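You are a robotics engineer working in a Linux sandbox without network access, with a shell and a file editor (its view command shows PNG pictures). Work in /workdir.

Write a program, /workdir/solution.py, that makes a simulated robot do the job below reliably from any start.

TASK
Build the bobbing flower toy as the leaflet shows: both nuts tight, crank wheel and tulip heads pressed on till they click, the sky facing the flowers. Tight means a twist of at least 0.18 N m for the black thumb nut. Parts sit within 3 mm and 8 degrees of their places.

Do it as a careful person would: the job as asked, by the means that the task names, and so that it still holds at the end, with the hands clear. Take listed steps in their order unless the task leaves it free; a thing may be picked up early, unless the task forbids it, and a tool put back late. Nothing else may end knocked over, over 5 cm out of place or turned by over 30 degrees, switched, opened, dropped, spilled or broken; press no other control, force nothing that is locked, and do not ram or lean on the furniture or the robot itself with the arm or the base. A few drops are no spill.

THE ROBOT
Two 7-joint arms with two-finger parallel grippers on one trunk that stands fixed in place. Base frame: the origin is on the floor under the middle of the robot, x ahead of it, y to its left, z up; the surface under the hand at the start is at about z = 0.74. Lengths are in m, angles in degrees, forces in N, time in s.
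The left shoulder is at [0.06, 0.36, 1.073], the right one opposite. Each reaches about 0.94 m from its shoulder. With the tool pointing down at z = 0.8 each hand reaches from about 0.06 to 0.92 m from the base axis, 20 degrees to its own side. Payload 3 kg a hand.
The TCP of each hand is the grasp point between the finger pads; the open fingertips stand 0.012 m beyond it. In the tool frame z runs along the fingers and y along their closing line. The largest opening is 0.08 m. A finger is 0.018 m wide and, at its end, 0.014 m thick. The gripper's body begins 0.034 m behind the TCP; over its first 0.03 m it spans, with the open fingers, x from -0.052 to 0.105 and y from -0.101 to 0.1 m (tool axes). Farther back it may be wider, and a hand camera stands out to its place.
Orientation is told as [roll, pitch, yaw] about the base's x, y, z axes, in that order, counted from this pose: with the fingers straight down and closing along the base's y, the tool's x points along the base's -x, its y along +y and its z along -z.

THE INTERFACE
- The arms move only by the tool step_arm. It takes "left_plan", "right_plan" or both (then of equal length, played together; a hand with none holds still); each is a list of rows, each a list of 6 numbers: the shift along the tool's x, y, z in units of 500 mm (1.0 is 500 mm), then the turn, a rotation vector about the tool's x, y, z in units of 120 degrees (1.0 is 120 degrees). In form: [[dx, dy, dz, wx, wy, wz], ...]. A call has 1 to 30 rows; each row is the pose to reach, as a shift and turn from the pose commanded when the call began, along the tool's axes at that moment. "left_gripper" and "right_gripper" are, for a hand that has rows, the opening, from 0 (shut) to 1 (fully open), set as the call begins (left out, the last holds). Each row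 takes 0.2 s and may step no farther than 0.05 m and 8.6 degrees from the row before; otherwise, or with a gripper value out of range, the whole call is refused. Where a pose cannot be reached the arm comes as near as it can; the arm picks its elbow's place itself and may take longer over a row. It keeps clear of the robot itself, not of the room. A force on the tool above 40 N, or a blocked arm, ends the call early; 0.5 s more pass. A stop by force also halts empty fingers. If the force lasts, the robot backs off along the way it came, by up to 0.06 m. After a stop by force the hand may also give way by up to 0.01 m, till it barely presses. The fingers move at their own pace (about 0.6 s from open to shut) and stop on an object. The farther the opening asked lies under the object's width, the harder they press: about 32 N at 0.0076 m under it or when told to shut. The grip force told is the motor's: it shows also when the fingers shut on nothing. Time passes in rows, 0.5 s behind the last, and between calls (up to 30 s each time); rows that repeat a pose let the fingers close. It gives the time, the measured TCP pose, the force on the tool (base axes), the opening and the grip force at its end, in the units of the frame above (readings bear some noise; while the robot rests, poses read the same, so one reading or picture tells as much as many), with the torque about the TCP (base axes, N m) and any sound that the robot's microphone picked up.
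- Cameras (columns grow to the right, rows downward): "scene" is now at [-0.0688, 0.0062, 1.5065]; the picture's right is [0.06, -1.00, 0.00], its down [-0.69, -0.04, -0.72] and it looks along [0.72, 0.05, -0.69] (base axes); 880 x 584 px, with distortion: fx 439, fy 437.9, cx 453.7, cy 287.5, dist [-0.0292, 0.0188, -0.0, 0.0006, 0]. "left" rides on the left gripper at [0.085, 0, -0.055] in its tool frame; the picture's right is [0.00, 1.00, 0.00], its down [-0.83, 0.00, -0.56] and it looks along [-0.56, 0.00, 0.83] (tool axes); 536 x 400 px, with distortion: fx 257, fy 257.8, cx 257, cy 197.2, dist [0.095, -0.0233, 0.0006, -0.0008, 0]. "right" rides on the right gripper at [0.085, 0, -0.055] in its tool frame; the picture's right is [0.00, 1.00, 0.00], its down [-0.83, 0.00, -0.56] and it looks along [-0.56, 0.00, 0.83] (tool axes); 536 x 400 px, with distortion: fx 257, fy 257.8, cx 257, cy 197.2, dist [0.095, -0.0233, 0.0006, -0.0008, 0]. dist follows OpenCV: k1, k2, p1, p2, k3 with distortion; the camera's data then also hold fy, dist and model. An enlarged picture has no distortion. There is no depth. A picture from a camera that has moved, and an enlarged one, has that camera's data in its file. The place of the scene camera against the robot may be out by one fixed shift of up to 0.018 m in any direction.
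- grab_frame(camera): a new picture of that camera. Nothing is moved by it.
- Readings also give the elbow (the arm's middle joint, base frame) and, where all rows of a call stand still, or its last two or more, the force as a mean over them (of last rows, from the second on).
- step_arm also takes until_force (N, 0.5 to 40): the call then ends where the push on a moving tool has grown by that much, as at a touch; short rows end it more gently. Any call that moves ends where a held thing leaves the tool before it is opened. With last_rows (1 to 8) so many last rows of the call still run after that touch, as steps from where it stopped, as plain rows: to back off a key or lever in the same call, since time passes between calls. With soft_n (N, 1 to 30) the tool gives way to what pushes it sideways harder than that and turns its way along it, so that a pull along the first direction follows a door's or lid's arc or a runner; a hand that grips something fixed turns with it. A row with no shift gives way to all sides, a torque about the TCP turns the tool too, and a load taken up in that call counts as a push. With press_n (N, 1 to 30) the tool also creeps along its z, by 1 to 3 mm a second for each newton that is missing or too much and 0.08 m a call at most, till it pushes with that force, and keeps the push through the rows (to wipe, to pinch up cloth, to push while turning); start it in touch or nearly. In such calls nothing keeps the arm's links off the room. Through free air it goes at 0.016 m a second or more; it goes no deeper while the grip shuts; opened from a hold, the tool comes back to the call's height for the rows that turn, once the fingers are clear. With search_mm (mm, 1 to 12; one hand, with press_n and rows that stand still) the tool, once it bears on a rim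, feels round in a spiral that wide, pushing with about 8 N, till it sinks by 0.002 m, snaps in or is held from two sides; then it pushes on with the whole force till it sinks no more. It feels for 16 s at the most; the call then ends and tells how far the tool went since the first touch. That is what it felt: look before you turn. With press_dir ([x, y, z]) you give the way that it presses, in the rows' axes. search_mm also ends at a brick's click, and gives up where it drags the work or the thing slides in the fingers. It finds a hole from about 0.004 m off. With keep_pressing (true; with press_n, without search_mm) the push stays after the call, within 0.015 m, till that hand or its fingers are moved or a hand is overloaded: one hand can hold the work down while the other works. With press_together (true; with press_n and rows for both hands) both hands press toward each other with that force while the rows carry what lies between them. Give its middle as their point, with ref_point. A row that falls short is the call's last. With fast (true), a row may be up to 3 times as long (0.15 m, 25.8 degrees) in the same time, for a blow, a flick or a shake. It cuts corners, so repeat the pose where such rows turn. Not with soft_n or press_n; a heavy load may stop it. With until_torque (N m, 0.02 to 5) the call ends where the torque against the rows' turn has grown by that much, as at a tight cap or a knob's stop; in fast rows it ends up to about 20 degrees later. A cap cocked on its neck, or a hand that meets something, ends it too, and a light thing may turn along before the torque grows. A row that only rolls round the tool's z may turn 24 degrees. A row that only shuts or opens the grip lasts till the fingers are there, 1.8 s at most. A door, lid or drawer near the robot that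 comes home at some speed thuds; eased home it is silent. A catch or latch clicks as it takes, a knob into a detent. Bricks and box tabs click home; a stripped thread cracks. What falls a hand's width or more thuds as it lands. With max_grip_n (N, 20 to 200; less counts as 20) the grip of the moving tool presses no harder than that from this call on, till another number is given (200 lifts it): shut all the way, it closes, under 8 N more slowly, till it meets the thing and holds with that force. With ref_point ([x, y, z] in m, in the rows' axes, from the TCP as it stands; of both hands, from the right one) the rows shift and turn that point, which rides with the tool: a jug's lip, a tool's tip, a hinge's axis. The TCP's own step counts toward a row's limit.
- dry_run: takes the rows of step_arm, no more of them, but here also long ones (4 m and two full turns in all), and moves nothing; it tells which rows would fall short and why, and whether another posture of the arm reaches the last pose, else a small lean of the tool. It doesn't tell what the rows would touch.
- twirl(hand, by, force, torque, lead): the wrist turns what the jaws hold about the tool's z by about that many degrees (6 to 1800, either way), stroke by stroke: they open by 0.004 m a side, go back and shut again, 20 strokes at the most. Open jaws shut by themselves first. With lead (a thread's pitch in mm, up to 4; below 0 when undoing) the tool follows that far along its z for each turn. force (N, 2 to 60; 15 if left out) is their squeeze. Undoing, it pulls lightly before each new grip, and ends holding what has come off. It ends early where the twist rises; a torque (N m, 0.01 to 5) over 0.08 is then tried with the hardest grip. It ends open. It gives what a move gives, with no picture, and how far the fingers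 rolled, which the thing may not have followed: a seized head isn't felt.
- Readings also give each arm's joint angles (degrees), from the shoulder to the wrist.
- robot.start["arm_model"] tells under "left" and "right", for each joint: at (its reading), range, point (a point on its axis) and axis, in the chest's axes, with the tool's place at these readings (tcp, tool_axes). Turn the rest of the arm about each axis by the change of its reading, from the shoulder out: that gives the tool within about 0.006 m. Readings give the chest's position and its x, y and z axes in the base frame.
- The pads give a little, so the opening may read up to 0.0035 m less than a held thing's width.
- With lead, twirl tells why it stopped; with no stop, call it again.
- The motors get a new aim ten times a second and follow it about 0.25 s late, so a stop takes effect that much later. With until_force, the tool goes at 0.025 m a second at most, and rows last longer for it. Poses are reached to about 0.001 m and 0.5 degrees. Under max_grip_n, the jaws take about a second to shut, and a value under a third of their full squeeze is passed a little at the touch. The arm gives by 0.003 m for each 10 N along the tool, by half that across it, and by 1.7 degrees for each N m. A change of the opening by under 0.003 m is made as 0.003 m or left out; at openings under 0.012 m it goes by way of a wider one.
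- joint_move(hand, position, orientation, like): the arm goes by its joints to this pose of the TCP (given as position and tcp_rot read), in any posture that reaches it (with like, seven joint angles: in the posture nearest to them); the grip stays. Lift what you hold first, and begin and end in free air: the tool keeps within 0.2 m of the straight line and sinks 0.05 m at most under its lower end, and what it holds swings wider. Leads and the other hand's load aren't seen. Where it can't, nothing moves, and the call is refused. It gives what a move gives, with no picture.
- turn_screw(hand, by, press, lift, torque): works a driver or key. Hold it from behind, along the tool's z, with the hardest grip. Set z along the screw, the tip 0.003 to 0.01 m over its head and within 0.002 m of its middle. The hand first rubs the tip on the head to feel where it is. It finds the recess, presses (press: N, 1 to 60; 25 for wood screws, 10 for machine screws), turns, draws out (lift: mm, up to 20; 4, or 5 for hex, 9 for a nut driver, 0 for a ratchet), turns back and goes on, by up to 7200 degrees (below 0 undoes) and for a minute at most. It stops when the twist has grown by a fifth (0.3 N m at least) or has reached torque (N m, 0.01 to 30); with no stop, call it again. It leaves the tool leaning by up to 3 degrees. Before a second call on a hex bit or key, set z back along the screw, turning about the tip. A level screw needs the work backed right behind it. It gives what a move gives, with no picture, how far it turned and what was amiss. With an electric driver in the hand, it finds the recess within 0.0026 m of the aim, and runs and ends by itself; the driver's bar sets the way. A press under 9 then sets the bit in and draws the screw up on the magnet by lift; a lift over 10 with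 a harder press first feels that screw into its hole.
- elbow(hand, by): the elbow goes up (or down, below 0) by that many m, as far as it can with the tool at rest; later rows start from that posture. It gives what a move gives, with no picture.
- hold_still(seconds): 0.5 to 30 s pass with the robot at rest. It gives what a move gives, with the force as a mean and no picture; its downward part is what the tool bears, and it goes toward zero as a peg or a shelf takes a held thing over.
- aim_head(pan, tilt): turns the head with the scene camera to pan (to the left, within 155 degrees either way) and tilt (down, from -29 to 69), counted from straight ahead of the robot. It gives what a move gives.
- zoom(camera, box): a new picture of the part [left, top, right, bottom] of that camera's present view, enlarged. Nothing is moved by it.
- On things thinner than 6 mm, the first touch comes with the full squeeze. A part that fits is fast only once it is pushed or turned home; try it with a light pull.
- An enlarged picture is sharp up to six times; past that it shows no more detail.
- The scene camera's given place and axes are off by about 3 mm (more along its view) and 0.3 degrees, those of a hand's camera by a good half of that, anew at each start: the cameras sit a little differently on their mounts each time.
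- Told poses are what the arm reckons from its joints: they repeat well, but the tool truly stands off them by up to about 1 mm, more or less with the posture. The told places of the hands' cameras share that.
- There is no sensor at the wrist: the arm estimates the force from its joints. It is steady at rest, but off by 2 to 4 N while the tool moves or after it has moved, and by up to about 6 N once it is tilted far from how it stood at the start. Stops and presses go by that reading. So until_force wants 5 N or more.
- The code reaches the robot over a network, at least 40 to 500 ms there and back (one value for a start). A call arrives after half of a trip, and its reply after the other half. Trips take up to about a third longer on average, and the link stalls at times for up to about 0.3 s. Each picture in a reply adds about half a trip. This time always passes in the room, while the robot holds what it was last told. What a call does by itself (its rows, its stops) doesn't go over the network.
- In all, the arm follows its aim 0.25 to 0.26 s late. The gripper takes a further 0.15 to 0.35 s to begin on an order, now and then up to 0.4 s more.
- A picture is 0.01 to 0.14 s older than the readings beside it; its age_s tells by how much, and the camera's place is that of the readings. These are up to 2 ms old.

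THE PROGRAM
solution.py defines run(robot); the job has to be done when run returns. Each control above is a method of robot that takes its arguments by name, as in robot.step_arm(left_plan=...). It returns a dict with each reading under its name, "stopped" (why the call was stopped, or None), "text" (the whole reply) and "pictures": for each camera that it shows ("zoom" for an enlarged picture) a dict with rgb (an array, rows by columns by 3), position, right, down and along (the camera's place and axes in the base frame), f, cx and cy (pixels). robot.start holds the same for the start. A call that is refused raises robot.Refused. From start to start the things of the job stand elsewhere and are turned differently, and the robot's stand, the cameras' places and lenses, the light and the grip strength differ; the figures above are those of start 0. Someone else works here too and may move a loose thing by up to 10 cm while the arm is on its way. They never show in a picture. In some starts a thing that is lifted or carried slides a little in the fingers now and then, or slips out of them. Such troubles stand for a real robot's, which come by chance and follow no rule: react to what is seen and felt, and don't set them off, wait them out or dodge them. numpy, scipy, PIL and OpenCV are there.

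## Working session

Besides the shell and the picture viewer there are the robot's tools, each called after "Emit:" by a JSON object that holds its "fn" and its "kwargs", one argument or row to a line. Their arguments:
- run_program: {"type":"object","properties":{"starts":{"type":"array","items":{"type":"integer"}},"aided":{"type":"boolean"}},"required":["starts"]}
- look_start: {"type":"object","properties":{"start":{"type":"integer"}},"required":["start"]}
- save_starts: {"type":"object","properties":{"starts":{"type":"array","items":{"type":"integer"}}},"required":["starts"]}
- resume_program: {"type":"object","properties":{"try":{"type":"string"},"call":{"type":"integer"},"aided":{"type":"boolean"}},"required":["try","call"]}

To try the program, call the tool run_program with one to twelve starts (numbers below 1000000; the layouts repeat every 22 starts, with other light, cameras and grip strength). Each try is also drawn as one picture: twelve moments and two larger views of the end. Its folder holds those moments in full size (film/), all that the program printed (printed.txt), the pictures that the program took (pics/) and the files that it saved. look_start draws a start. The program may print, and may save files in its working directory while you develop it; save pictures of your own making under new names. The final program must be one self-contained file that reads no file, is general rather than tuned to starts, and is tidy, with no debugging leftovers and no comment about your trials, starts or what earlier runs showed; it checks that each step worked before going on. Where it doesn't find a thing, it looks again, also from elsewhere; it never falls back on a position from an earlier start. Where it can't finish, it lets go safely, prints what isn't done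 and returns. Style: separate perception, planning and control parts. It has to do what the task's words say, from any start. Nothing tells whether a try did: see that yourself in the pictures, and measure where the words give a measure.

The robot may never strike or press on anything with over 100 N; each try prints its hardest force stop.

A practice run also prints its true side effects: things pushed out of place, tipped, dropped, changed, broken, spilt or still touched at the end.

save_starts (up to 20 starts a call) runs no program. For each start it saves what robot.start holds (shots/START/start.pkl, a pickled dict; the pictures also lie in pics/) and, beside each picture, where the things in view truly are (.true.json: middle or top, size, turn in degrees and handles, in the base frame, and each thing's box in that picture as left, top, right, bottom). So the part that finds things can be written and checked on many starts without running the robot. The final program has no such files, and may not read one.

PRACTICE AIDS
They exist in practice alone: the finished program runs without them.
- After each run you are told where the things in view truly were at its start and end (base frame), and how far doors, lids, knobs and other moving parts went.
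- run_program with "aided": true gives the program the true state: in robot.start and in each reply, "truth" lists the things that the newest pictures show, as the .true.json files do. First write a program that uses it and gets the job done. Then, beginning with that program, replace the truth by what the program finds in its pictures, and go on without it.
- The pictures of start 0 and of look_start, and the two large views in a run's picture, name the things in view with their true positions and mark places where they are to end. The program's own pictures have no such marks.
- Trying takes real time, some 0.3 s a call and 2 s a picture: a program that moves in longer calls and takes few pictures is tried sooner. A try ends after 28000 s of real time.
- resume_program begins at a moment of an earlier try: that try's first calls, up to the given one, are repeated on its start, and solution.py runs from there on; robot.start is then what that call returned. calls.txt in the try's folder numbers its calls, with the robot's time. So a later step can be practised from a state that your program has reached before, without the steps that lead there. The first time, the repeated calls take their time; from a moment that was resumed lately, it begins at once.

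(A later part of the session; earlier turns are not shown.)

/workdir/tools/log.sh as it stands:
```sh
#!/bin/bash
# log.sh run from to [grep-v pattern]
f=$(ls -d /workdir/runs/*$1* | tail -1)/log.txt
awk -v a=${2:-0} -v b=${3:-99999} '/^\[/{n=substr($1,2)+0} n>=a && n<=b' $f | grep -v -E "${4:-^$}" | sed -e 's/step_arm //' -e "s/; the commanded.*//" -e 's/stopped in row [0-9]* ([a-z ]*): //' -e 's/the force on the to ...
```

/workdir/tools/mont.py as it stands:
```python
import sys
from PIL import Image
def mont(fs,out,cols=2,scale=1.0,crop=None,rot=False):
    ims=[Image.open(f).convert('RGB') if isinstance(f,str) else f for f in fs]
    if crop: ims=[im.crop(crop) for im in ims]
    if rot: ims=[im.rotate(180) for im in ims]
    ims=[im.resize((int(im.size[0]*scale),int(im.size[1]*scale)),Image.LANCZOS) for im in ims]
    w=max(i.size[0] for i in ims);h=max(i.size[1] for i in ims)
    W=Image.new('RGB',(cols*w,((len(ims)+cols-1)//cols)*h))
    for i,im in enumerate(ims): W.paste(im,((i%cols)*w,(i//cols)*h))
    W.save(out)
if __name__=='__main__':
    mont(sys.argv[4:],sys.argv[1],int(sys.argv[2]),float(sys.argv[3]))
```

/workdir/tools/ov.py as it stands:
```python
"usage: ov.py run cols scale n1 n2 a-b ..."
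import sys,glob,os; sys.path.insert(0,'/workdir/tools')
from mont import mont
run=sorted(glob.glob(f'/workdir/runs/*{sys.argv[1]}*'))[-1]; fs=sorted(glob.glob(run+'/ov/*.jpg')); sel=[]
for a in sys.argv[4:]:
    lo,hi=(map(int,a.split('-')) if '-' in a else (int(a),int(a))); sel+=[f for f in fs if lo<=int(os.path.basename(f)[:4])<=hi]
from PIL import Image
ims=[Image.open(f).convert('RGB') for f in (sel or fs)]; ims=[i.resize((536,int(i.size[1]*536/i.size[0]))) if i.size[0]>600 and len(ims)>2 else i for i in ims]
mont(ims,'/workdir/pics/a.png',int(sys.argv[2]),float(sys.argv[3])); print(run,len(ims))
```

```bash
cd /workdir; W=150 tools/log.sh 050_start18 365 440 'TEXT' | grep -E "find_anyhow|rescuing|pick|place|misfit|fit.*medium stem s0.[5-9]|fit.*grp.*\|" | head -60; python tools/ov.py 050_start18 4 0.7 398-431
```

```text
[369] fit [369] medium stem s0.80 n87 d[ 0.1 1.9 -0. 0. 0. 0.4] {}
[369] fit [369] medium stem s0.68 n88 d[ 1.3 -3.5 0. 0. 0. 0.7] {}
[369] fit [369] medium stem s0.61 n88 d[ 0.7 1.1 -0. 0. 0. -1.1] {}
[383] fit [371, 373, 378, 380, 383] medium stem s0.79 n753 d[ 0.3 0.4 -0.9 0.4 0.6 0.3] {left: [0.6, -0.3, -0.6], right: [-0.7, 0.1, 0.4], scene: [0.4
[383] fit [371, 373, 378, 380, 383] medium stem s0.80 n750 d[-1.8 1.2 -0.2 8.2 -2.6 7.1] {left: [0.6, -0.2, -0.6], right: [-0.7, -0.0, 0.4], scene: [0
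[383] fit [371, 373, 378, 380, 383] medium stem s0.60 n743 d[-2. 6.8 2.2 -2.1 2.3 -2.8] {left: [0.5, 0.0, -0.8], right: [-0.7, -0.2, 0.6], scene: [0.7
[383] fit [371, 373, 378, 380, 383] medium stem s0.65 n757 d[-0.1 20.3 -8.8 48.2 2.6 27.5] {left: [0.6, -0.2, -0.6], right: [-0.8, -0.0, 0.6], scene: 
[383] fit [371, 373, 378, 380, 383] medium stem s0.82 n752 d[-9.8 6.2 9. 30.4 -1.9 18.3] {left: [0.5, 0.4, -1.1], right: [-0.6, -0.6, 0.7], scene: [0.
[383] fit [371, 373, 378, 380, 383] medium stem s0.90 n750 d[ 1.7 -2.9 -3. -2.8 4.1 -2.6] {left: [0.6, -0.1, -0.7], right: [-0.7, -0.0, 0.5], scene: [
[383] fit [371, 373, 378, 380, 383] medium stem s0.57 n744 d[ 4.2 2.7 -13.2 -2. 1.8 -2.8] {left: [0.4, 0.4, -0.9], right: [-0.7, -0.5, 0.8], scene: [0
[383] fit [371, 373, 378, 380, 383] medium stem s0.89 n752 d[ 3. -6. 3. -40.7 -11.4 -6.1] {left: [0.6, -0.2, -0.8], right: [-0.7, 0.0, 0.6], scene: [0
[383] fit [371, 373, 378, 380, 383] medium stem s0.90 n750 d[ 1.7 -2.9 -3. -7.2 2.8 -0.4] {left: [0.6, -0.1, -0.7], right: [-0.7, -0.0, 0.5], scene: [
[383] find_anyhow medium stem [ 0.82 -0.23] s0.90 [ 815.5 -232.7 747.3] (z-axis, array([-0.29, 0.95, 0.05])) 8s
[383] misfit medium stem out -122.5 beside 376.2 askew 99.5
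[383] rescuing_grip right [ 801.7 -184.4 761.2] yaw 113 lean 29>-44 open 26 back [-19. 19. 48.] cost 2.3 in-part [-11. -0. 112.] slant 18 1s
[386] fit [386] medium stem s0.99 n187 d[ 0.7 -0.5 -0.6 0.1 0. -0. ] {}
[389] fit [389] medium stem s0.99 n187 d[-0. 0.2 -0.2 -0. -0. -0.1] {}
[395] !! install no hand can bring the medium stem to its place as things stand
[395] PRINT Trouble: no hand can bring the medium stem to its place as things stand.
[398] fit [398] medium stem s0.86 n93 d[ 0.8 0.1 -0. 0. 0. 0.8] {}
[398] fit [398] medium stem s0.63 n92 d[-0.5 0.6 0. -0. -0. 0.6] {}
[398] fit [398] medium stem s0.68 n97 d[-4.8 6.7 -0. -0. -0. 0.8] {}
[410] fit [400, 402, 405, 407, 410] medium stem s0.85 n763 d[ 0.8 -0.4 0. 3.8 -3.5 -0. ] {left: [0.5, -0.2, -1.2], right: [-0.7, 0.3, 0.9], scene: [0.
[410] find_anyhow medium stem [ 0.6 -0.08] s0.85 [561.7 -80.3 748.1] (z-axis, array([ 0.71, -0.7 , -0.05])) 0s
[410] misfit medium stem out -121.8 beside 253.9 askew 134.8
 pick right [562.6 -82.7 759.3] yaw -44 lean 33>127 open 30 back [ 18. -24. 46.] cost 0.4 in-part [-11. 0. 63.]
 place right [696.1 127.7 883.8] yaw -1 lean 60>-1 open 30 back [-48. 1. 28.] cost 0.0 in-part [ -0. -11. 63.] 2.3s
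[413] fit [413] medium stem s0.89 n179 d[-0.1 -0.4 -0.6 0. 0. 0.2] {}
[416] fit [416] medium stem s0.82 n183 d[ 0. 0. -0.2 0. 0. -0. ] {}
[420] fit [420] medium stem s0.89 n125 d[-0.2 -0. 0.2 0. -0. -0. ] {}
[424] fit [423, 424] medium stem s0.87 n178 d[-0.1 -0. 0. 0. -0.2 -0. ] {left: [0.1, -1.3, -1.9]}
[424] fit [423, 424] medium stem s0.90 n177 d[ 0. -0.1 0.1 0. 0. 0. ] | grp s0.89 n289 d[-0. -0.1 -0. 0. 0.1 0.1] {left: [0.1, 0.9, 0.8]}
[431] fit [430, 431] medium stem s0.71 n197 d[-0.4 -0.4 -1. 0.3 -0. 0. ] {left: [-0.1, -1.3, 1.6], right: [0.5, 0.9, -1.0]}
[431] fit [430, 431] medium stem s0.67 n208 d[ 0.7 0.6 -2.2 0.4 -0. 0. ] {left: [0.8, 1.0, -1.2], right: [-1.3, -0.3, 2.4]}
[431] fit [430, 431] medium stem s0.73 n199 d[-0.1 -0. -0.1 -0. 0. 0.2] {left: [-0.2, -0.9, 1.2], right: [0.3, 0.9, -1.2]}
[431] fit [430, 431] medium stem s0.65 n203 d[ 0.9 -0.3 -3.3 0. 0. 0.1] {left: [0.8, -0.5, 0.5], right: [-1.3, 0.6, 0.3]}
[431] fit [430, 431] medium stem s0.71 n195 d[ 0.2 -0.7 0.2 0. 0. 0.1] | grp s0.90 n255 d[ 0. 0.3 -0. 0. 0.1 0. ] {left: [0.0, -0.0, -0.3], right: [-0
[431] misfit medium stem out 0.0 beside 0.7 askew 0.4
[432] misfit long stem out -61.0 beside 316.3 askew 0.2
 pick right [ 875.5 -192.1 876. ] yaw 17 lean 15>18 open 30 back [-14. -4. 53.] cost 0.0 in-part [ 0. -0. 128.]
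 place right [706.2 75.1 949. ] yaw 29 lean 15>29 open 30 back [-12. -7. 53.] cost 0.0 in-part [ 0. 0. 128.] 1.1s
/workdir/runs/050_start18 13
```

View /workdir/pics/a.png

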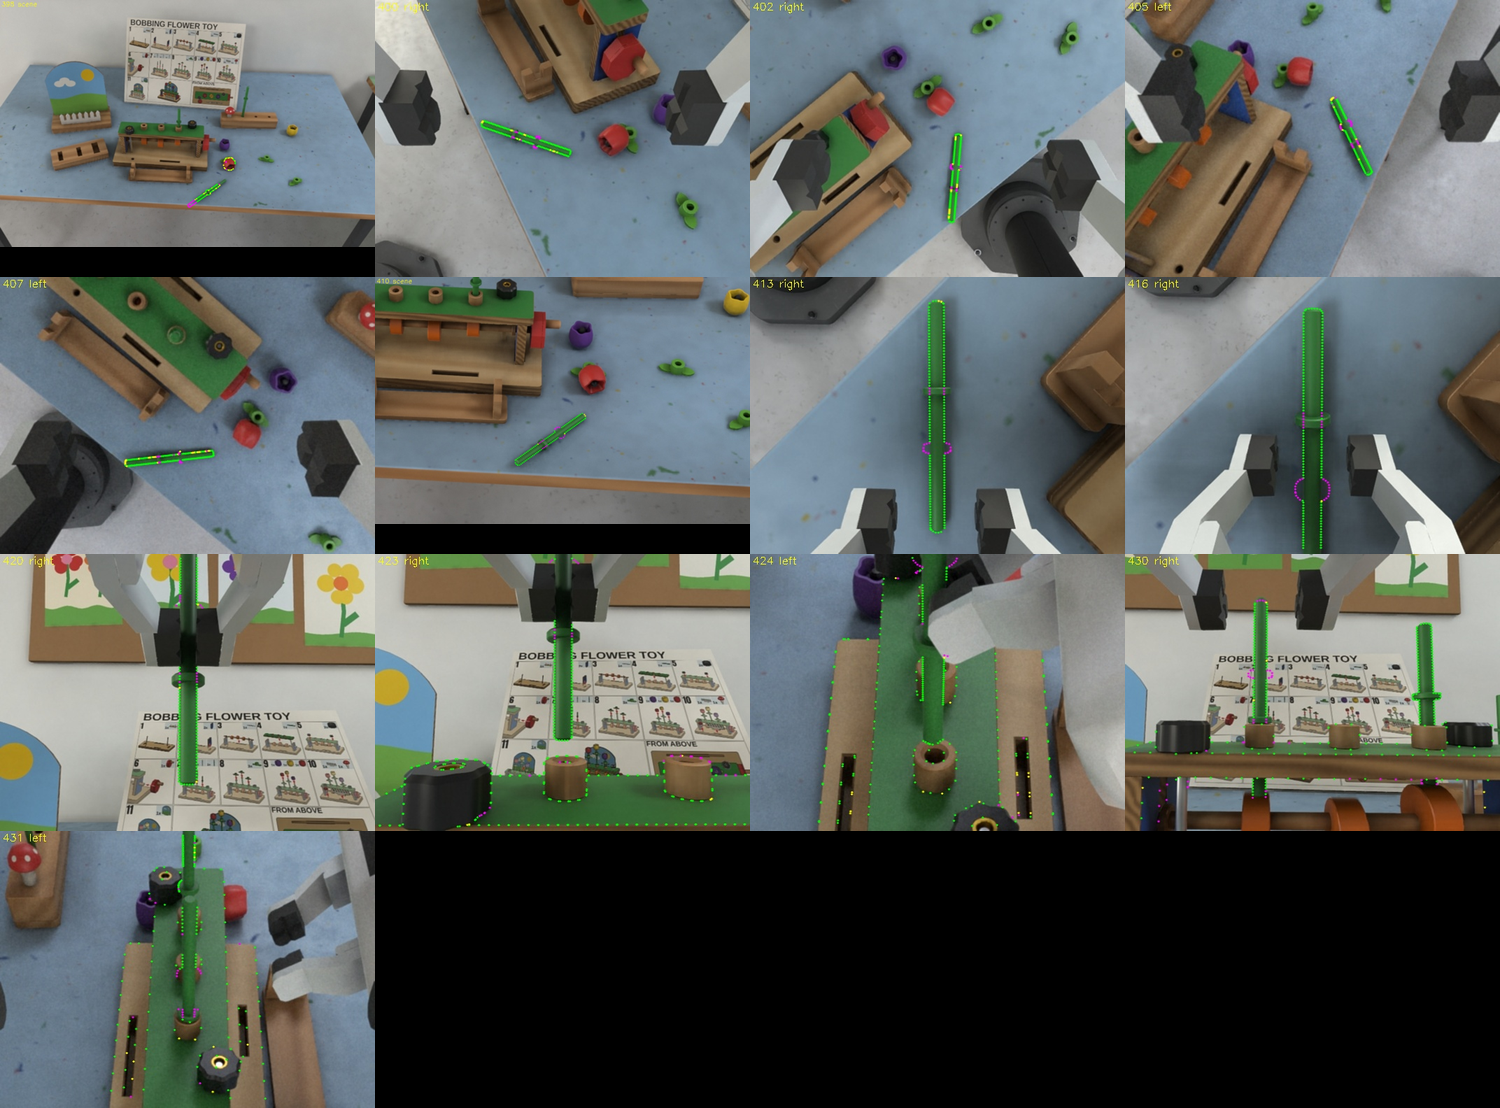

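```bash
cd /workdir; sed -n 95,357p src/30_vision.py
```

```text
    def __init__(self, picture, name, camera, slack, hands, palette):
        self.rgb = cv2.GaussianBlur(np.asarray(picture["rgb"], np.float32), (0, 0), 0.7)
        super().__init__(camera.origin, camera.axes, picture["f"], (picture["cx"], picture["cy"]), self.rgb.shape[1::-1])
        self.name, self.slack, self.hands, self.palette = name, slack, hands, palette
        self._chances = {}

    def colours(self, pixels):
        return cv2.remap(self.rgb, pixels.astype(np.float32), None, cv2.INTER_LINEAR, borderMode=cv2.BORDER_REPLICATE)

    def chances(self, paint):
        if paint not in self._chances:
            self._chances[paint] = self.palette.chance(paint, self.rgb)
        return self._chances[paint]


def cast(view, placed, pixels):
    """Depth, paint and owner of what each pixel would show of the placed shapes; -1 where it shows none."""
    depth, paint, owner = np.full(len(pixels), np.inf), np.full(len(pixels), -1), np.full(len(pixels), -1)
    rays = view.rays(pixels)
    for index, (shape, T) in enumerate(placed):
        eye, local = apply(inverse(T), view.origin), rays @ T[:3, :3]
        toward = shape.middle - eye
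        along = unit(local) @ toward
        near = np.flatnonzero((toward @ toward - along ** 2 < shape.radius ** 2) & (along > -shape.radius))
        faces = np.flatnonzero(((shape.centre - eye) * shape.normal).sum(axis=1) < -1e-9)
        if not len(near) or not len(faces):
            continue
        spokes = shape.quads[faces] - eye
        planes = np.cross(spokes, np.roll(spokes, -1, axis=1))
        inside = np.ones((len(near), len(faces)), bool)
        for k in range(4):
            inside &= local[near] @ planes[:, k].T <= 1e-15
        ray, face = np.nonzero(inside)
        ray, face = near[ray], faces[face]
        slope = np.minimum((local[ray] * shape.normal[face]).sum(axis=1), -1e-9)
        far = ((shape.centre[face] - eye) * shape.normal[face]).sum(axis=1) / slope
        far = far + shape.inlay[face] * 0.0015 / slope
        order = np.argsort(-far)
        order = order[far[order] < depth[ray[order]]]
        depth[ray[order]], paint[ray[order]], owner[ray[order]] = far[order], shape.paint[face[order]], index
    return depth, paint, owner


class Outline:
    """Points on the visible paint borders of a shape, with their normals in the picture pointing away from it."""

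    def __init__(self, view, shape, T, others=(), count=160):
        eye = apply(inverse(T), view.origin)
        front = np.append(((shape.centre - eye) * shape.normal).sum(axis=1) < 0, False)[shape.sides]
        paints = np.append(shape.paint, -1)[shape.sides]
        ends, depth = view.project(apply(T, shape.edges))
        border = (front[:, 0] != front[:, 1]) | (front[:, 0] & (paints[:, 0] != paints[:, 1]))
        length = np.linalg.norm(ends[:, 1] - ends[:, 0], axis=1) * (border & (depth.min(axis=1) > 0.01))
        total = np.cumsum(np.minimum(length, 3000))
        marks = np.arange(0.5, total[-1], 2.0)
        edge = np.searchsorted(total, marks)
        part = 1 - (total[edge] - marks) / np.minimum(length[edge], 3000)
        points = shape.edges[edge, 0] + (shape.edges[edge, 1] - shape.edges[edge, 0]) * part[:, None]
        pixels, depth = view.project(apply(T, points))
        chosen = np.flatnonzero(view.shows(pixels, 5))
        chosen = chosen[::1 + len(chosen) // (2 * count)]
        edge, part, points, pixels, depth = (a[chosen] for a in (edge, part, points, pixels, depth))
        normal = unit(ends[edge, 1] - ends[edge, 0]) @ [[0, 1], [-1, 0]]
        probes = np.vstack([pixels - 0.4 * normal, pixels + 0.4 * normal])
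        far, paint, owner = (a.reshape(2, -1) for a in cast(view, [(shape, T), *others], probes))
        inner = np.argmin(np.where(owner == 0, far, np.inf), axis=0)
        each = np.arange(len(edge))
        own, other = paint[inner, each], paint[1 - inner, each]
        good = (owner[inner, each] == 0) & (own != other) & (own != PLAIN) & (far.min(axis=0) > depth - 0.004)
        good &= np.where(owner[1 - inner, each] == 0, other != PLAIN, far[1 - inner, each] > depth - 0.001)
        self.edge, self.part, self.points = edge[good], part[good], points[good]
        self.pixels, self.depth = pixels[good], depth[good]
        self.normal = (normal * (1 - 2 * inner)[:, None])[good]
        self.own, self.other = own[good], np.where(other == PLAIN, -1, other)[good]

    def match(self, view, reach):
        """How far along its normal each point's border lies in the picture, and how plain the evidence is."""
        if not len(self.points):
            return np.zeros(0), np.zeros(0)
        grain = np.median(self.depth) / view.focal
        stride = max(1.0, 0.0002 / grain)
        deep, span = int(np.clip(0.0013 / grain / stride, 3, 6)), int(np.clip(reach / grain / stride, 2, 60))
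        offsets = np.arange(-span, span + 1)
        probes = stride * np.arange(-span - deep, span + deep + 1)
        rgb = view.colours(self.pixels[:, None] + probes[None, :, None] * self.normal[:, None])

        def beside(values, k):
            return values[:, deep + k:deep + k + len(offsets)]

        def fading(paint, way):
            """How much less of a paint lies that way; glossy things show their paint only some way in."""
            chance = view.palette.chance(paint[:, None], rgb)
            far, near, beyond = ((beside(chance, way * k) + beside(chance, way * (k + 1))) / 2 for k in (-deep, -3, 2))
            return np.maximum(near, 0.7 * far) - beyond

        leaving = fading(self.own, 1)
        evidence = np.clip(np.where(self.other[:, None] < 0, leaving, 0.6 * leaving + 0.4 * fading(self.other, -1)), 0, 1)
        root = np.sqrt(rgb + 4)
        before, here, after = (np.linalg.norm(beside(root, k + 1) - beside(root, k - 1), axis=2) for k in (-1, 0, 1))
        peak = (here >= before) & (here >= after)
        score = peak * evidence * np.sqrt(here) * np.exp(-(offsets / (span + 1.0)) ** 2)
        best = (np.arange(len(score)), score.argmax(axis=1))
        fine = (after[best] - before[best]) / np.maximum(2 * (2 * here[best] - before[best] - after[best]), 1e-6)
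        strength = peak[best] * np.clip(evidence[best] * 2, 0, 1) * np.clip(here[best] / 0.4, 0, 1)
        return stride * (offsets[best[1]] + np.clip(fine, -0.5, 0.5)), strength


class Guess:
    """A shape's pose as far as it is known: it may be off by these spreads (mm, degrees) in the given frame."""

    def __init__(self, shape, pose, frame, spread):
        self.shape, self.first, self.frame = shape, pose, frame
        self.spread = np.maximum(spread, 1e-3) * np.array([MM] * 3 + [np.pi / 180] * 3)
        self.change = np.zeros(6)
        self.support, self.points, self.camera_shifts = 0, 0, {}

    @property
    def pose(self):
        return self.frame @ twist(self.change) @ inverse(self.frame) @ self.first


OUTLINE_BIAS = 0.0002   # by about so much an outline as a whole may look wider or narrower than it is


def fit(guesses, views, others=(), reach=0.004):
    """Moves the guesses till their outlines lie on the borders in the views; each camera may shift by its slack.

    Each guess gets the cameras' shifts and its support: the share of its outline that was found, as a geometric mean
    over the views."""
    cameras = sorted({view.name for view in views})
    slots = {camera: 6 * len(guesses) + 3 * k for k, camera in enumerate(cameras)}
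    slack = {view.name: view.slack for view in views}
    spread = np.concatenate([guess.spread for guess in guesses] + [[slack[camera]] * 3 for camera in cameras])
    state = np.concatenate([guess.change for guess in guesses] + [np.zeros(3 * len(cameras))])
    origins = [view.origin for view in views]

    def take(state):
        for k, guess in enumerate(guesses):
            guess.change = state[6 * k:6 * k + 6]
        for view, origin in zip(views, origins):
            view.origin = origin + state[slots[view.name]:][:3]

    def sight(reach):
        found = []
        for (k, guess), view in itertools.product(enumerate(guesses), views):
            rest = [(g.shape, g.pose) for g in guesses if g is not guess] + list(others) + view.hands
            outline = Outline(view, guess.shape, guess.pose, rest)
            offset, strength = outline.match(view, reach)
            if len(offset):
                found.append((k, view, outline, outline.pixels + offset[:, None] * outline.normal, strength))
        return found

    def misfit(k, view, outline, targets):
        """Distances (m) of the outline's points from their borders, their noise, and their derivatives."""
        guess = guesses[k]
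        points = apply(guess.pose, outline.points)
        pixels, depth = view.project(points)
        across = outline.normal @ view.axes[:2]
        across -= np.outer(((pixels - view.middle) * outline.normal).sum(axis=1) / view.focal, view.axes[2])
        levers = points - apply(guess.frame, guess.change[:3])
        rates = np.zeros((len(points), len(state)))
        rates[:, 6 * k:6 * k + 3] = across @ guess.frame[:3, :3]
        rates[:, 6 * k + 3:6 * k + 6] = np.cross(levers, across) @ guess.frame[:3, :3]
        rates[:, slots[view.name]:slots[view.name] + 3] = -across
        errors = ((pixels - targets) * outline.normal).sum(axis=1) * depth / view.focal
        return errors, np.hypot(0.5 * depth / view.focal, 0.00015), rates

    ladder = [reach]
    while ladder[-1] > 0.0012:
        ladder.append(ladder[-1] * 0.6)
    for rung in [reach] + ladder + [0.0008]:
        found = sight(rung)
        for narrowing in (0.6, 0.35, 0.2, 0.2):
            normal, pull = np.diag(spread ** -2.0), -state / spread ** 2
            for k, view, outline, targets, strength in found:
                errors, noise, rates = misfit(k, view, outline, targets)
                width = np.maximum(rung * narrowing, 1.5 * noise)
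                weights = strength / (1 + (errors / width) ** 2) ** 2 / np.maximum(noise, width / 3) ** 2
                weights *= min(1.0, 50 / len(errors))
                common = weights / (weights.sum() + OUTLINE_BIAS ** -2)
                normal += rates.T @ ((rates - common @ rates) * weights[:, None])
                pull -= rates.T @ ((errors - common @ errors) * weights)
            state = state + np.linalg.solve(normal, pull)
            take(state)
    tally = np.zeros((len(guesses), 3))
    for k, view, outline, targets, strength in found:
        errors, noise, _ = misfit(k, view, outline, targets)
        say, share = min(len(errors), 40), ((np.abs(errors) < 3 * noise) & (strength > 0.4)).mean()
        tally[k] += say * np.log(max(share, 0.08)), say, len(errors)
    for guess, (logs, say, count) in zip(guesses, tally):
        guess.support, guess.points = np.exp(logs / max(say, 1)) * min(say / 20, 1), int(count)
        guess.camera_shifts = {camera: state[slot:slot + 3] for camera, slot in slots.items()}
    for view, origin in zip(views, origins):
        view.origin = origin


def paint_map(view, paint, known, blur):
    """How much of a paint shows around each pixel, that of the known things aside."""
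    free = np.ones(view.rgb.shape[:2], np.uint8)
    for other, T in known:
        pixels, depth = view.project(apply(T, other.quads[other.paint == paint]))
        for quad in pixels[depth.min(axis=1) > 0.01].round().astype(np.int32):
            cv2.fillConvexPoly(free, quad, 0)
    return cv2.GaussianBlur(view.chances(paint) * cv2.erode(free, None), (0, 0), max(blur, 0.6))


def patches(views, paint, points, known, size):
    """The middles of patches of a paint, about that large, that two of the views show at the same of these points."""
    votes = []
    for view in views:
        pixels, depth = view.project(points)
        column, row = np.clip(pixels, 0, view.size - 1).astype(int).T
        votes.append(paint_map(view, paint, known, 0.003 * view.focal / np.median(depth))[row, column] * view.shows(pixels))
    votes = np.sort(votes, axis=0)
    votes = np.sqrt(votes[-1] * votes[-2]) + 0.5 * votes[:-2].sum(axis=0)
    while votes.max() > 0.2:
        near = np.linalg.norm(points - points[votes.argmax()], axis=1) < size
        yield np.average(points, axis=0, weights=votes * near * (votes > 0.5 * votes.max()))
        votes[near] = 0


def scan(view, shape, poses, offsets, blur, known=(), keep=4):
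    """The likeliest distinct placements among the poses shifted by the offsets; known things are blanked out."""
    spread = blur * view.focal / np.median(view.project(apply(poses[0], shape.middle) + offsets)[1])
    maps = np.zeros((PLAIN + 1, *view.rgb.shape[:2]), np.float32)
    for paint in np.unique(shape.paint):
        maps[paint] = paint_map(view, paint, known, 0.5 * spread)
    outlines = [(T, Outline(view, shape, T, count=70)) for T in poses]
    outlines = [(T, outline) for T, outline in outlines if len(outline.points) >= 12]
    if outlines and len(offsets) > 1000:
        chief = np.bincount(np.concatenate([outline.own for _, outline in outlines])).argmax()
        middle = np.vstack([apply(T, outline.points[outline.own == chief]) for T, outline in outlines]).mean(axis=0)
        side = 1 + int(shape.radius / blur * spread)
        pixels = view.project(middle + offsets)[0]
        column, row = np.clip(pixels, 0, view.size - 1).astype(int).T
        presence = cv2.blur(maps[chief], (side, side))[row, column] * view.shows(pixels, -side / 2)
        offsets = offsets[presence >= 0.25 * presence.max()]

    def scores(outline, T, offsets, which):
        pixels = view.project(apply(T, outline.points[which]) + offsets[:, None])[0]
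        total = 0
        for side in (1, -1):
            probe = pixels - side * max(spread, 1.5) * outline.normal[which]
            column, row = np.moveaxis(np.clip(probe + 0.5, 0, view.size - 1).astype(int), -1, 0)
            total = total + side * maps[outline.own[which], row, column] * view.shows(pixels)
        return total.mean(axis=1)

    found = []
    for T, outline in outlines:
        rough = scores(outline, T, offsets, slice(None, None, 1 + len(outline.points) // 16))
        likely = offsets[np.argsort(-rough)[:400]]
        fine = scores(outline, T, likely, slice(None))
        found += [(fine[k], shift(likely[k]) @ T) for k in np.argsort(-fine)[:40]]
    best = []
    for score, T in sorted(found, key=lambda item: -item[0]):
        corners = apply(T, shape.corners)
        if all(np.linalg.norm(corners[:, None] - apply(B, shape.corners), axis=2).min(axis=1).max()
               > max(4 * blur, 0.5 * shape.radius * (shape.radius < 0.04)) for _, B in best):
            best.append((score, T))
            if len(best) == keep:
                break
    return best
```

```bash
cd /workdir; W=160 tools/log.sh 050_start16 95 142 'TEXT|^\[[0-9]*\] (left|right) ' | awk '/fit/{c++; if(c>4)next} !/fit/{c=0} {print}' | head -70; python tools/ov.py 050_start16 5 0.56 95-142
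```

```text
[96] fit [95, 96] grp s0.84 n249 d[-0.6 0.7 0.2 0.2 -0.1 0. ] {left: [0.6, -0.9, -0.7], right: [-0.5, 0.7, -0.4]}
[96] fit [95, 96] camshaft s0.90 n229 d[-0.2 -0.3 0.5 0. -1.1 0.2] {left: [0.7, -0.8, -0.2], right: [-0.6, 1.0, 0.1]}
[96] fit [95, 96] camshaft s0.95 n216 d[-0.2 -0.3 -4.7 0. -1.1 0.2] {left: [0.7, -0.9, 0.5], right: [-0.6, 1.0, 0.7]}
[96] fit [95, 96] camshaft s0.88 n226 d[ 0.5 -0.9 0.6 1.8 21.9 0.3] {left: [0.0, -0.4, 0.4], right: [-0.3, 0.9, -0.6]}
[97] left 25 {left_gripper: 1.0} [400.2 550.4 999.8] yaw -25 lean 0>65 F [ 1.1 -1.2 -1.2] o 80.0 (J, [1, -25, -30, 153, -16, 50, -42]) 
[97] === checkpoint i3 call 97
[97] LAB step 2 camshaft OK 24 calls 45 s
[97] install deck
[97] misfit deck out -92.2 beside 214.9 askew 7.0
[97] plan deck
[97] -> plan 
 pick right [575.3 63.6 755.9] yaw 92 lean 15>93 open 78 back [ 1. -14. 53.] cost 0.0 in-part [ 0. -0. 16.]
 place right [783.3 9.6 848.2] yaw 86 lean 15>85 open 78 back [ -1. -14. 53.] cost 0.0 in-part [ 0. 0. 16.] 0.2s
[97] take deck
[98] right 16 {right_gripper: 0.971} [576.2 50.6 809.8] yaw 92 lean 15>92 F [ 0.5 -1.6 2.2] o 77.1 (J, [12, 42, 26, 108, -9, 26, -54]) 
[99] fit [99] deck s0.74 n264 d[-2. -1.3 0.5 0.1 -0. 0.6] {}
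[99] fit [99] deck s0.73 n261 d[-2. -1.3 0.5 0.1 -0. 2.8] {}
[99] fit [99] deck s0.87 n275 d[ 0.8 -2.4 0.4 0.1 -0. -1.5] {}
[99] !! take the deck has been moved
[99] !! install the deck has been moved
[99] PRINT Trouble: the deck has been moved.
[99] recover
[99] survey
[100] right 24 {right_gripper: 1.0} [ 450.9 -379.2 999.1] yaw 44 lean 5>95 F [ 0. -0.5 1.9] o 80.0 (J, [-19, -22, 14, 152, 13, 51, -58]) 
[101] right 11 {} [ 400.5 -549.4 1000.6] yaw 25 lean 0>-65 F [0.4 0.1 2.2] o 80.0 
[102] fit [102] grp s0.81 n134 d[ 2.7 -0.7 0.1 0.1 0. -0.6] {}
[102] fit [102] leaflet s0.84 n64 d[ 0.8 0.2 0.1 -0. 0. 0. ] {}
[102] fit [102] grp s0.98 n178 d[ 1.6 1.4 0. -0. 0. -0.5] {}
[102] fit [102] grp s0.99 n219 d[ 4.6 1. -0. 0.1 0. -0.4] {}
[102] install deck
[102] misfit deck out -92.0 beside 217.9 askew 7.6
[102] plan deck
[102] -> plan 
 pick right [576. 43.5 756.3] yaw 93 lean 15>93 open 78 back [ 1. -14. 53.] cost 0.0 in-part [20. -0. 16.]
 place right [784.4 -10.7 848.1] yaw 85 lean 15>85 open 78 back [ -1. -14. 53.] cost 0.0 in-part [20. 0. 16.] 0.1s
[102] take deck
[103] right 20 {right_gripper: 0.971} [ 542. -81.6 1001.2] yaw 80 lean 12>94 F [-0.8 -1.1 2. ] o 80.0 (J, [-1, 5, 29, 126, 12, 46, -60]) 
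[104] right 15 {} [575.9 30.1 809.6] yaw 93 lean 15>92 F [ 0.7 -2.2 2.8] o 80.0 (J, [10, 40, 26, 111, -6, 25, -58]) 
[105] fit [105] deck s0.67 n258 d[-1.8 -1.4 0.4 0.1 0. 0.5] {}
[105] fit [105] deck s0.67 n259 d[ 3.2 -1.4 0.4 0.1 0. -1.8] {}
[105] fit [105] deck s0.65 n276 d[ 0.9 -2.5 0.3 0.1 0. -1.7] {}
[106] right 1 {} [575.5 30.9 799.3] yaw 93 lean 15>93 F [ 0.1 -2.2 3. ] o 80.0 
[107] right 7 {until_force: 8} [573.7 42. 756.5] yaw 93 lean 15>93 F [-0.1 -0.7 3.2] o 80.0 
[108] fit [108] deck s0.42 n222 d[ 0. -0.3 -0.5 0.1 -0. -0. ] {}
[108] fit [108] deck s0.41 n219 d[ 5.1 -0.3 -0.5 0.1 -0. -2.3] {}
[108] fit [108] deck s0.42 n223 d[-5.1 -0.3 -0.5 0.1 -0. 2.2] {}
[108] !! take the deck isnt where it was
[108] !! install the deck isnt where it was
[108] PRINT Trouble: the deck isnt where it was.
[108] recover
[108] withdraw right
[109] right 1 {right_gripper: 0.971} [573.7 42. 756.5] yaw 93 lean 15>93 F [-0.4 -0.7 3.1] o 80.0 
[110] right 10 {} [574.5 27.1 809.4] yaw 93 lean 15>93 F [-0.6 -0.8 1.1] o 80.0 
[110] survey
[111] right 25 {right_gripper: 1.0} [ 440.6 -412.7 998.3] yaw 41 lean 4>91 F [1.3 0.4 1.5] o 80.0 (J, [-24, -23, 15, 153, 13, 51, -60]) 
[112] right 10 {} [ 400.3 -550.2 1000.6] yaw 25 lean 0>70 F [-0.9 -0.3 1.5] o 80.0 
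[113] fit [113] grp s0.84 n128 d[ 0.1 -0. 0.1 0. 0. -0. ] {}
[113] fit [113] leaflet s0.84 n64 d[-0. -0. 0.1 -0. 0. -0. ] {}
[113] fit [113] grp s0.97 n178 d[ 0. 0. 0. -0. 0. 0.] {}
[113] fit [113] grp s0.99 n219 d[ 0. 0. -0. 0.1 0. 0. ] {}
[113] look_about
[114] right 24 {right_gripper: 1.0} [ 518.9 -111. 1011.7] yaw 65 lean 16>-116 F [-0.6 -0.3 1.5] o 80.0 (J, [-12, 10, 45, 116, -16, 72, -24]) 
[116] right 24 {right_gripper: 1.0} [ 687.4 -9.8 1059.1] yaw 140 lean 32>-39 F [-1.2 -2.2 0.9] o 80.0 (J, [4, 34, 43, 85, -58, 73, -79]) 
[118] right 20 {right_gripper: 1.0} [ 454.4 -445.8 1061.1] yaw 47 lean 6>-42 F [-0.3 -2.3 1.6] o 80.0 (J, [-33, -29, 21, 149, 9, 53, -66]) 
[119] right 10 {} [ 399.9 -549.9 999.9] yaw 25 lean 0>160 F [-0.5 -1. 2.1] o 80.0 
[120] left 20 {left_gripper: 1.0} [ 519. 237.5 1015.6] yaw -65 lean 16>116 F [ 1.3 0.6 -0.1] o 80.0 (J, [23, -2, -4, 128, -12, 66, -40]) 
[122] left 24 {left_gripper: 1.0} [ 687.7 136.7 1057.8] yaw -140 lean 32>40 F [-1.4 -0.3 0.7] o 80.0 (J, [26, 15, 0, 105, -38, 52, -92]) 
[124] left 22 {left_gripper: 1.0} [ 415. 530.9 1057.5] yaw -31 lean 1>42 F [ 2. -0.5 0.1] o 80.0 (J, [-1, -29, -24, 148, -14, 59, -45]) 
[125] left 7 {} [400.5 549.5 999.9] yaw -26 lean 0>-26 F [0. 0.4 1.1] o 80.0 
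[126] fit [115, 117, 121, 123, 126] deck s0.87 n1112 d[-2.3 -0.9 0.7 0.3 0.3 0.3] {left: [0.0, 0.1, 1.6], right: [0.3, 0.1, -1.7], scene: [-1.4, -0.6, 0.2]}
/workdir/runs/050_start16 17
```

View /workdir/pics/a.png

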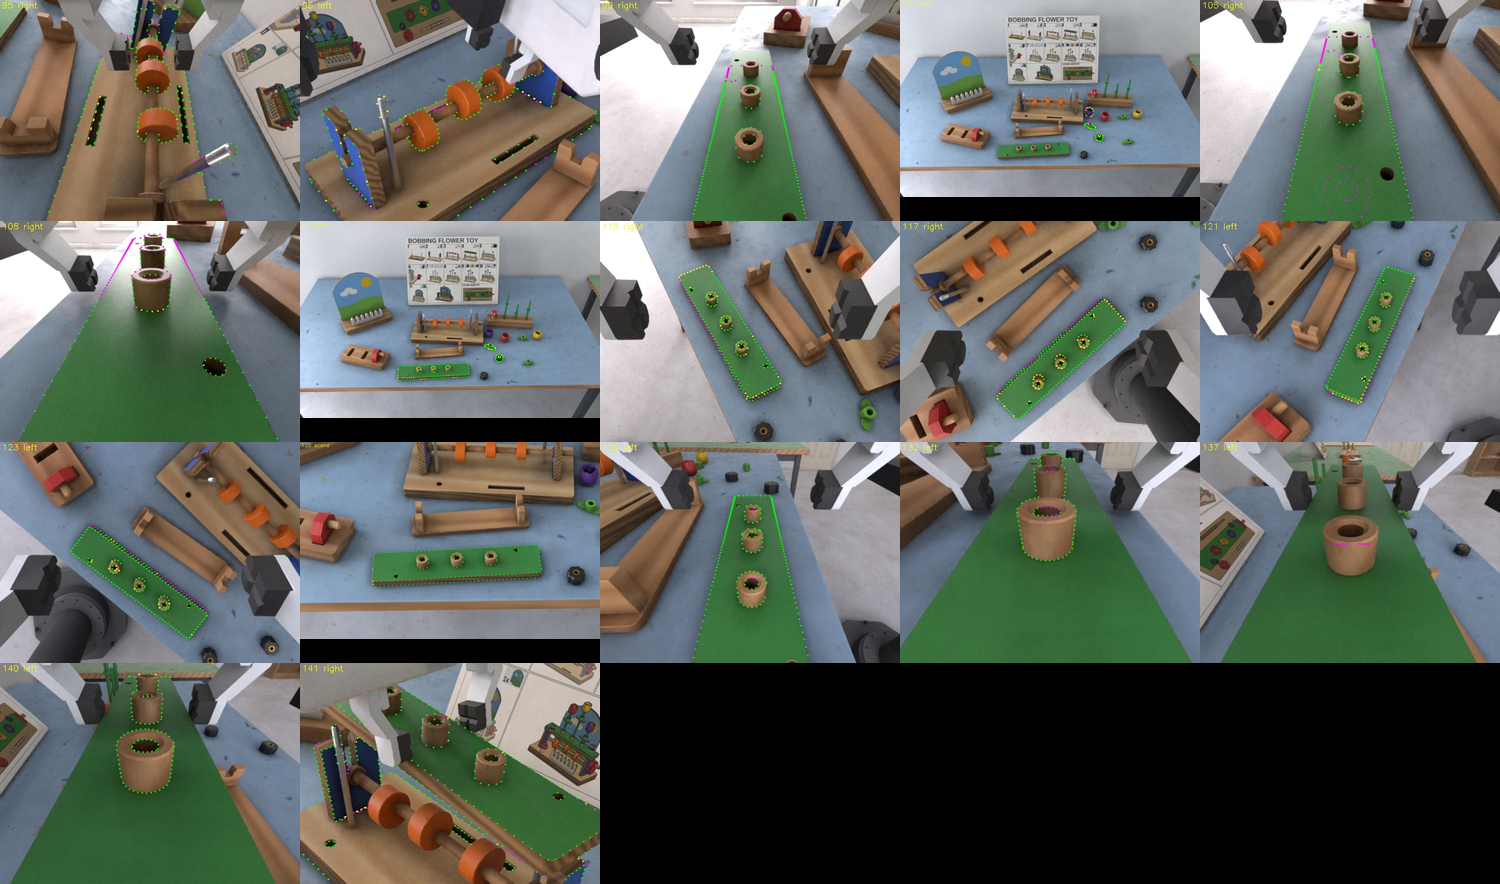

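```bash
cd /workdir; W=160 tools/log.sh 050_start16 102 102 | grep -E "fit" | head -30;  W=160 tools/log.sh 050_start16 126 142 | grep -v -E "TEXT" | awk '/fit/{c++; if(c>3)next} !/fit/{c=0} {print}' | tail -32; W=170 tools/log.sh 050_start19 34 42 | grep -v fit | head -30
```

```text
[102] fit [102] grp s0.81 n134 d[ 2.7 -0.7 0.1 0.1 0. -0.6] {}
[102] fit [102] leaflet s0.84 n64 d[ 0.8 0.2 0.1 -0. 0. 0. ] {}
[102] fit [102] grp s0.98 n178 d[ 1.6 1.4 0. -0. 0. -0.5] {}
[102] fit [102] grp s0.99 n219 d[ 4.6 1. -0. 0.1 0. -0.4] {}
[102] fit [102] grp s0.69 n121 d[ 0.1 0. 0.2 -0. 0. 0. ] {}
[102] fit [102] grp s0.69 n120 d[ 0.1 0. 0.2 -0. 0. 0. ] {}
[102] fit [102] grp s0.97 n174 d[-0. -0.1 -0.1 0.1 -0. -0. ] {}
[102] fit [102] deck s0.69 n225 d[ 1.1 1.6 -0. -0. 0. -0.7] {}
[102] fit [102] deck s0.97 n233 d[-1.1 2.3 -0.1 -0. 0. 1.6] {}
[102] fit [102] deck s0.69 n225 d[ 1.1 1.6 -0. -0. 0. 1.5] {}
[102] fit [102] red tulip s1.00 n33 d[ 0.1 -0.2 -0. -0. -0. -8. ] {}
[102] fit [102] yellow tulip s0.77 n35 d[-0.1 -0. -0. 0. -0. 12.1] {}
[102] fit [102] yellow tulip s0.85 n33 d[ 1.1 -1.6 -0. 0. -0. -6.9] {}
[102] fit [102] yellow tulip s0.79 n33 d[-2. 1.8 -0. -0. 0. 13.3] {}
[102] fit [102] yellow tulip s0.89 n28 d[ 1.4 1.4 -0. 0. -0. -18.6] {}
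[102] fit [102] purple tulip s0.75 n32 d[ -1.2 0. -0. 0. -0. -12.8] {}
[102] fit [102] purple tulip s0.82 n34 d[-2.2 -1.3 -0. 0. -0. 9.9] {}
[102] fit [102] purple tulip s0.81 n32 d[ -2.2 1.7 -0.1 0. -0. -14.3] {}
[102] fit [102] nut s0.96 n49 d[ 0. 0.1 -0. 0. -0. -0.2] {}
[102] fit [102] nut s0.94 n48 d[-0. -0. -0. -0. 0. -0.5] {}
[102] fit [102] leaf pair s0.93 n46 d[-0. -0. -0. 0. 0. 0.] {}
[102] fit [102] leaf pair s0.88 n43 d[ 0.1 0.1 -0. -0. 0. -0. ] {}
[102] fit [102] leaf pair s0.86 n44 d[ 0.2 0.3 -0. 0. 0. 0.4] {}
[102] misfit deck out -92.0 beside 217.9 askew 7.6
[126] misfit deck out -91.5 beside 219.6 askew 7.9
[126] plan deck
[126] -> plan 
 pick left [573.1 62.6 756.8] yaw -87 lean 15>-88 open 78 back [-0. 14. 53.] cost 0.0 in-part [ 0. -0. 16.]
 place left [786.2 9.2 848.1] yaw -95 lean 15>-95 open 78 back [ 1. 14. 53.] cost 0.0 in-part [ 0. 0. 16.] 0.2s
[126] take deck
[127] left 19 {left_gripper: 0.971} [564.7 104.2 998.7] yaw -83 lean 14>-89 F [-0.1 1.4 0.1] o 80.0 (J, [32, 5, -8, 125, 19, 45, -72]) 
[128] left 12 {} [572.3 77.3 809.6] yaw -87 lean 15>-88 F [-0.4 0.6 0.6] o 80.0 
[129] fit [129] deck s0.97 n266 d[-0.4 0.7 -0.3 -0.1 -0.1 0.1] {}
[130] left 1 {} [572.9 74.4 799.8] yaw -87 lean 15>-88 F [ 0. -0.4 1.6] o 80.0 
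[131] left 7 {until_force: 8} [571.9 63.4 755.7] yaw -87 lean 15>-88 F [1. 0.5 1. ] o 80.0 
[132] fit [132] deck s0.89 n118 d[-0.2 -0.8 -0.4 -0.1 -0. -0. ] {}
[133] left 4 {until_force: 8} [573.1 62.7 755.9] yaw -88 lean 15>-89 F [0.6 0.4 0. ] o 80.0 
[134] left 1 {left_gripper: 0.0} [573.1 62.7 756. ] yaw -88 lean 15>-89 F [-0.3 1.3 0.9] o 55.4 
[135] left 3 {} [572.4 62.4 771.6] yaw -88 lean 15>-89 F [ 0.4 -0.7 -4.2] o 55.4 
[135] carry
[136] left 17 {} [786.9 9.9 915. ] yaw -95 lean 15>-96 F [-0.3 1.4 -1.4] o 55.1 (J, [26, 60, -7, 50, 22, 68, -80]) 
[137] fit [137] deck s0.48 n113 d[ 0.9 0.1 1.3 -0.3 1.8 0.5] {}
[137] fit [137] deck s0.49 n114 d[ 1.2 0.1 1.6 -0.4 1.8 0.5] {}
[137] fit [137] deck s0.16 n138 d[-1.3 0. 1.9 -0.3 -0.3 1.4] {}
[138] left 6 {until_force: 8} [787.4 8.5 884.1] yaw -95 lean 12>-98 F [ 0.2 0. -1.1] o 55.1 
[138] eyes_on left
[139] right 25 {right_gripper: 1.0} [ 642. -136. 981.4] yaw 45 lean 6>43 F [-1. -1.8 2.2] o 80.0 (J, [-16, 20, 39, 113, -14, 47, -15]) 
[139] -> eyes_on [left, right] 4.3s
[139] measure left deck
[141] fit [140, 141] deck s0.95 n320 d[ 0.8 0.1 2.3 0.4 2.9 -0.2] {left: [-0.0, -0.1, 0.3], right: [-0.1, 1.3, -0.4]}
[141] fit [140, 141] grp s0.85 n121 d[-2.4 0.7 0.3 -0. -0.1 0.5] {right: [0.3, -0.1, -0.5]}
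[141] fit [140, 141] deck s0.95 n327 d[-0. 0. 0.1 -0. 0.1 -0. ] | grp s0.83 n125 d[-0.3 0. 0.3 -0. -0.1 -0. ] {}
[141] !! install the deck has slid in the fingers
[141] PRINT Trouble: the deck has slid in the fingers.
[141] recover
[142] left 12 {until_force: 15} [786.9 8.9 917.1] yaw -95 lean 12>-98 F [ 0.6 0.1 -3.7] o 55.1 
[34] left 10 {} [814.7 163.1 859.6] yaw 6 lean 0>-84 F [ 1.3 0.3 -0.9] o 33.6 
[34] check wall
[37] right 22 {right_gripper: 1.0} [ 482.9 -427.1 999.9] yaw 37 lean 2>80 F [ 1.1 -2.3 1.3] o 80.1 (J, [-15, -15, 6, 146, 4, 48, -50]) 
[38] right 10 {} [ 399.3 -550.3 1000.1] yaw 25 lean 0>-155 F [ 0. -1.9 0.2] o 80.1 
[38] === checkpoint i1 call 38
[38] LAB step 0 wall OK 22 calls 33 s
[38] slide base
[38] grips_on base
[38] !! grips_on no hand can get hold of the base
[38] !! slide no hand can get hold of the base
[38] PRINT Trouble: no hand can get hold of the base.
[38] recover
[38] survey
[39] left 23 {left_gripper: 1.0} [465. 488.6 999. ] yaw -20 lean 0>6 F [ 2.6 1.6 -0.2] o 79.5 (J, [-4, -16, -14, 147, -5, 48, -34]) 
[40] left 8 {} [ 400.2 550.5 1000.6] yaw -25 lean 0>173 F [ 2.8 -0.3 -0.6] o 79.5 
[41] slide base
[41] grips_on base
[41] !! grips_on no hand can get hold of the base
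[41] !! slide no hand can get hold of the base
[41] PRINT Trouble: no hand can get hold of the base.
[41] recover
[41] survey
[42] install wall
[42] plan wall
[42] -> plan 
 pick left [645.2 312.9 815.8] yaw -13 lean 30>167 open 34 back [27. -6. 48.] cost 0.0 in-part [ 0. 18. 68.]
 place left [802.1 -70.1 814.2] yaw -174 lean 30>6 open 34 back [-27. -3. 48.] cost 0.0 in-part [ 0. -18. 68.] 0.2s
[42] take wall
```

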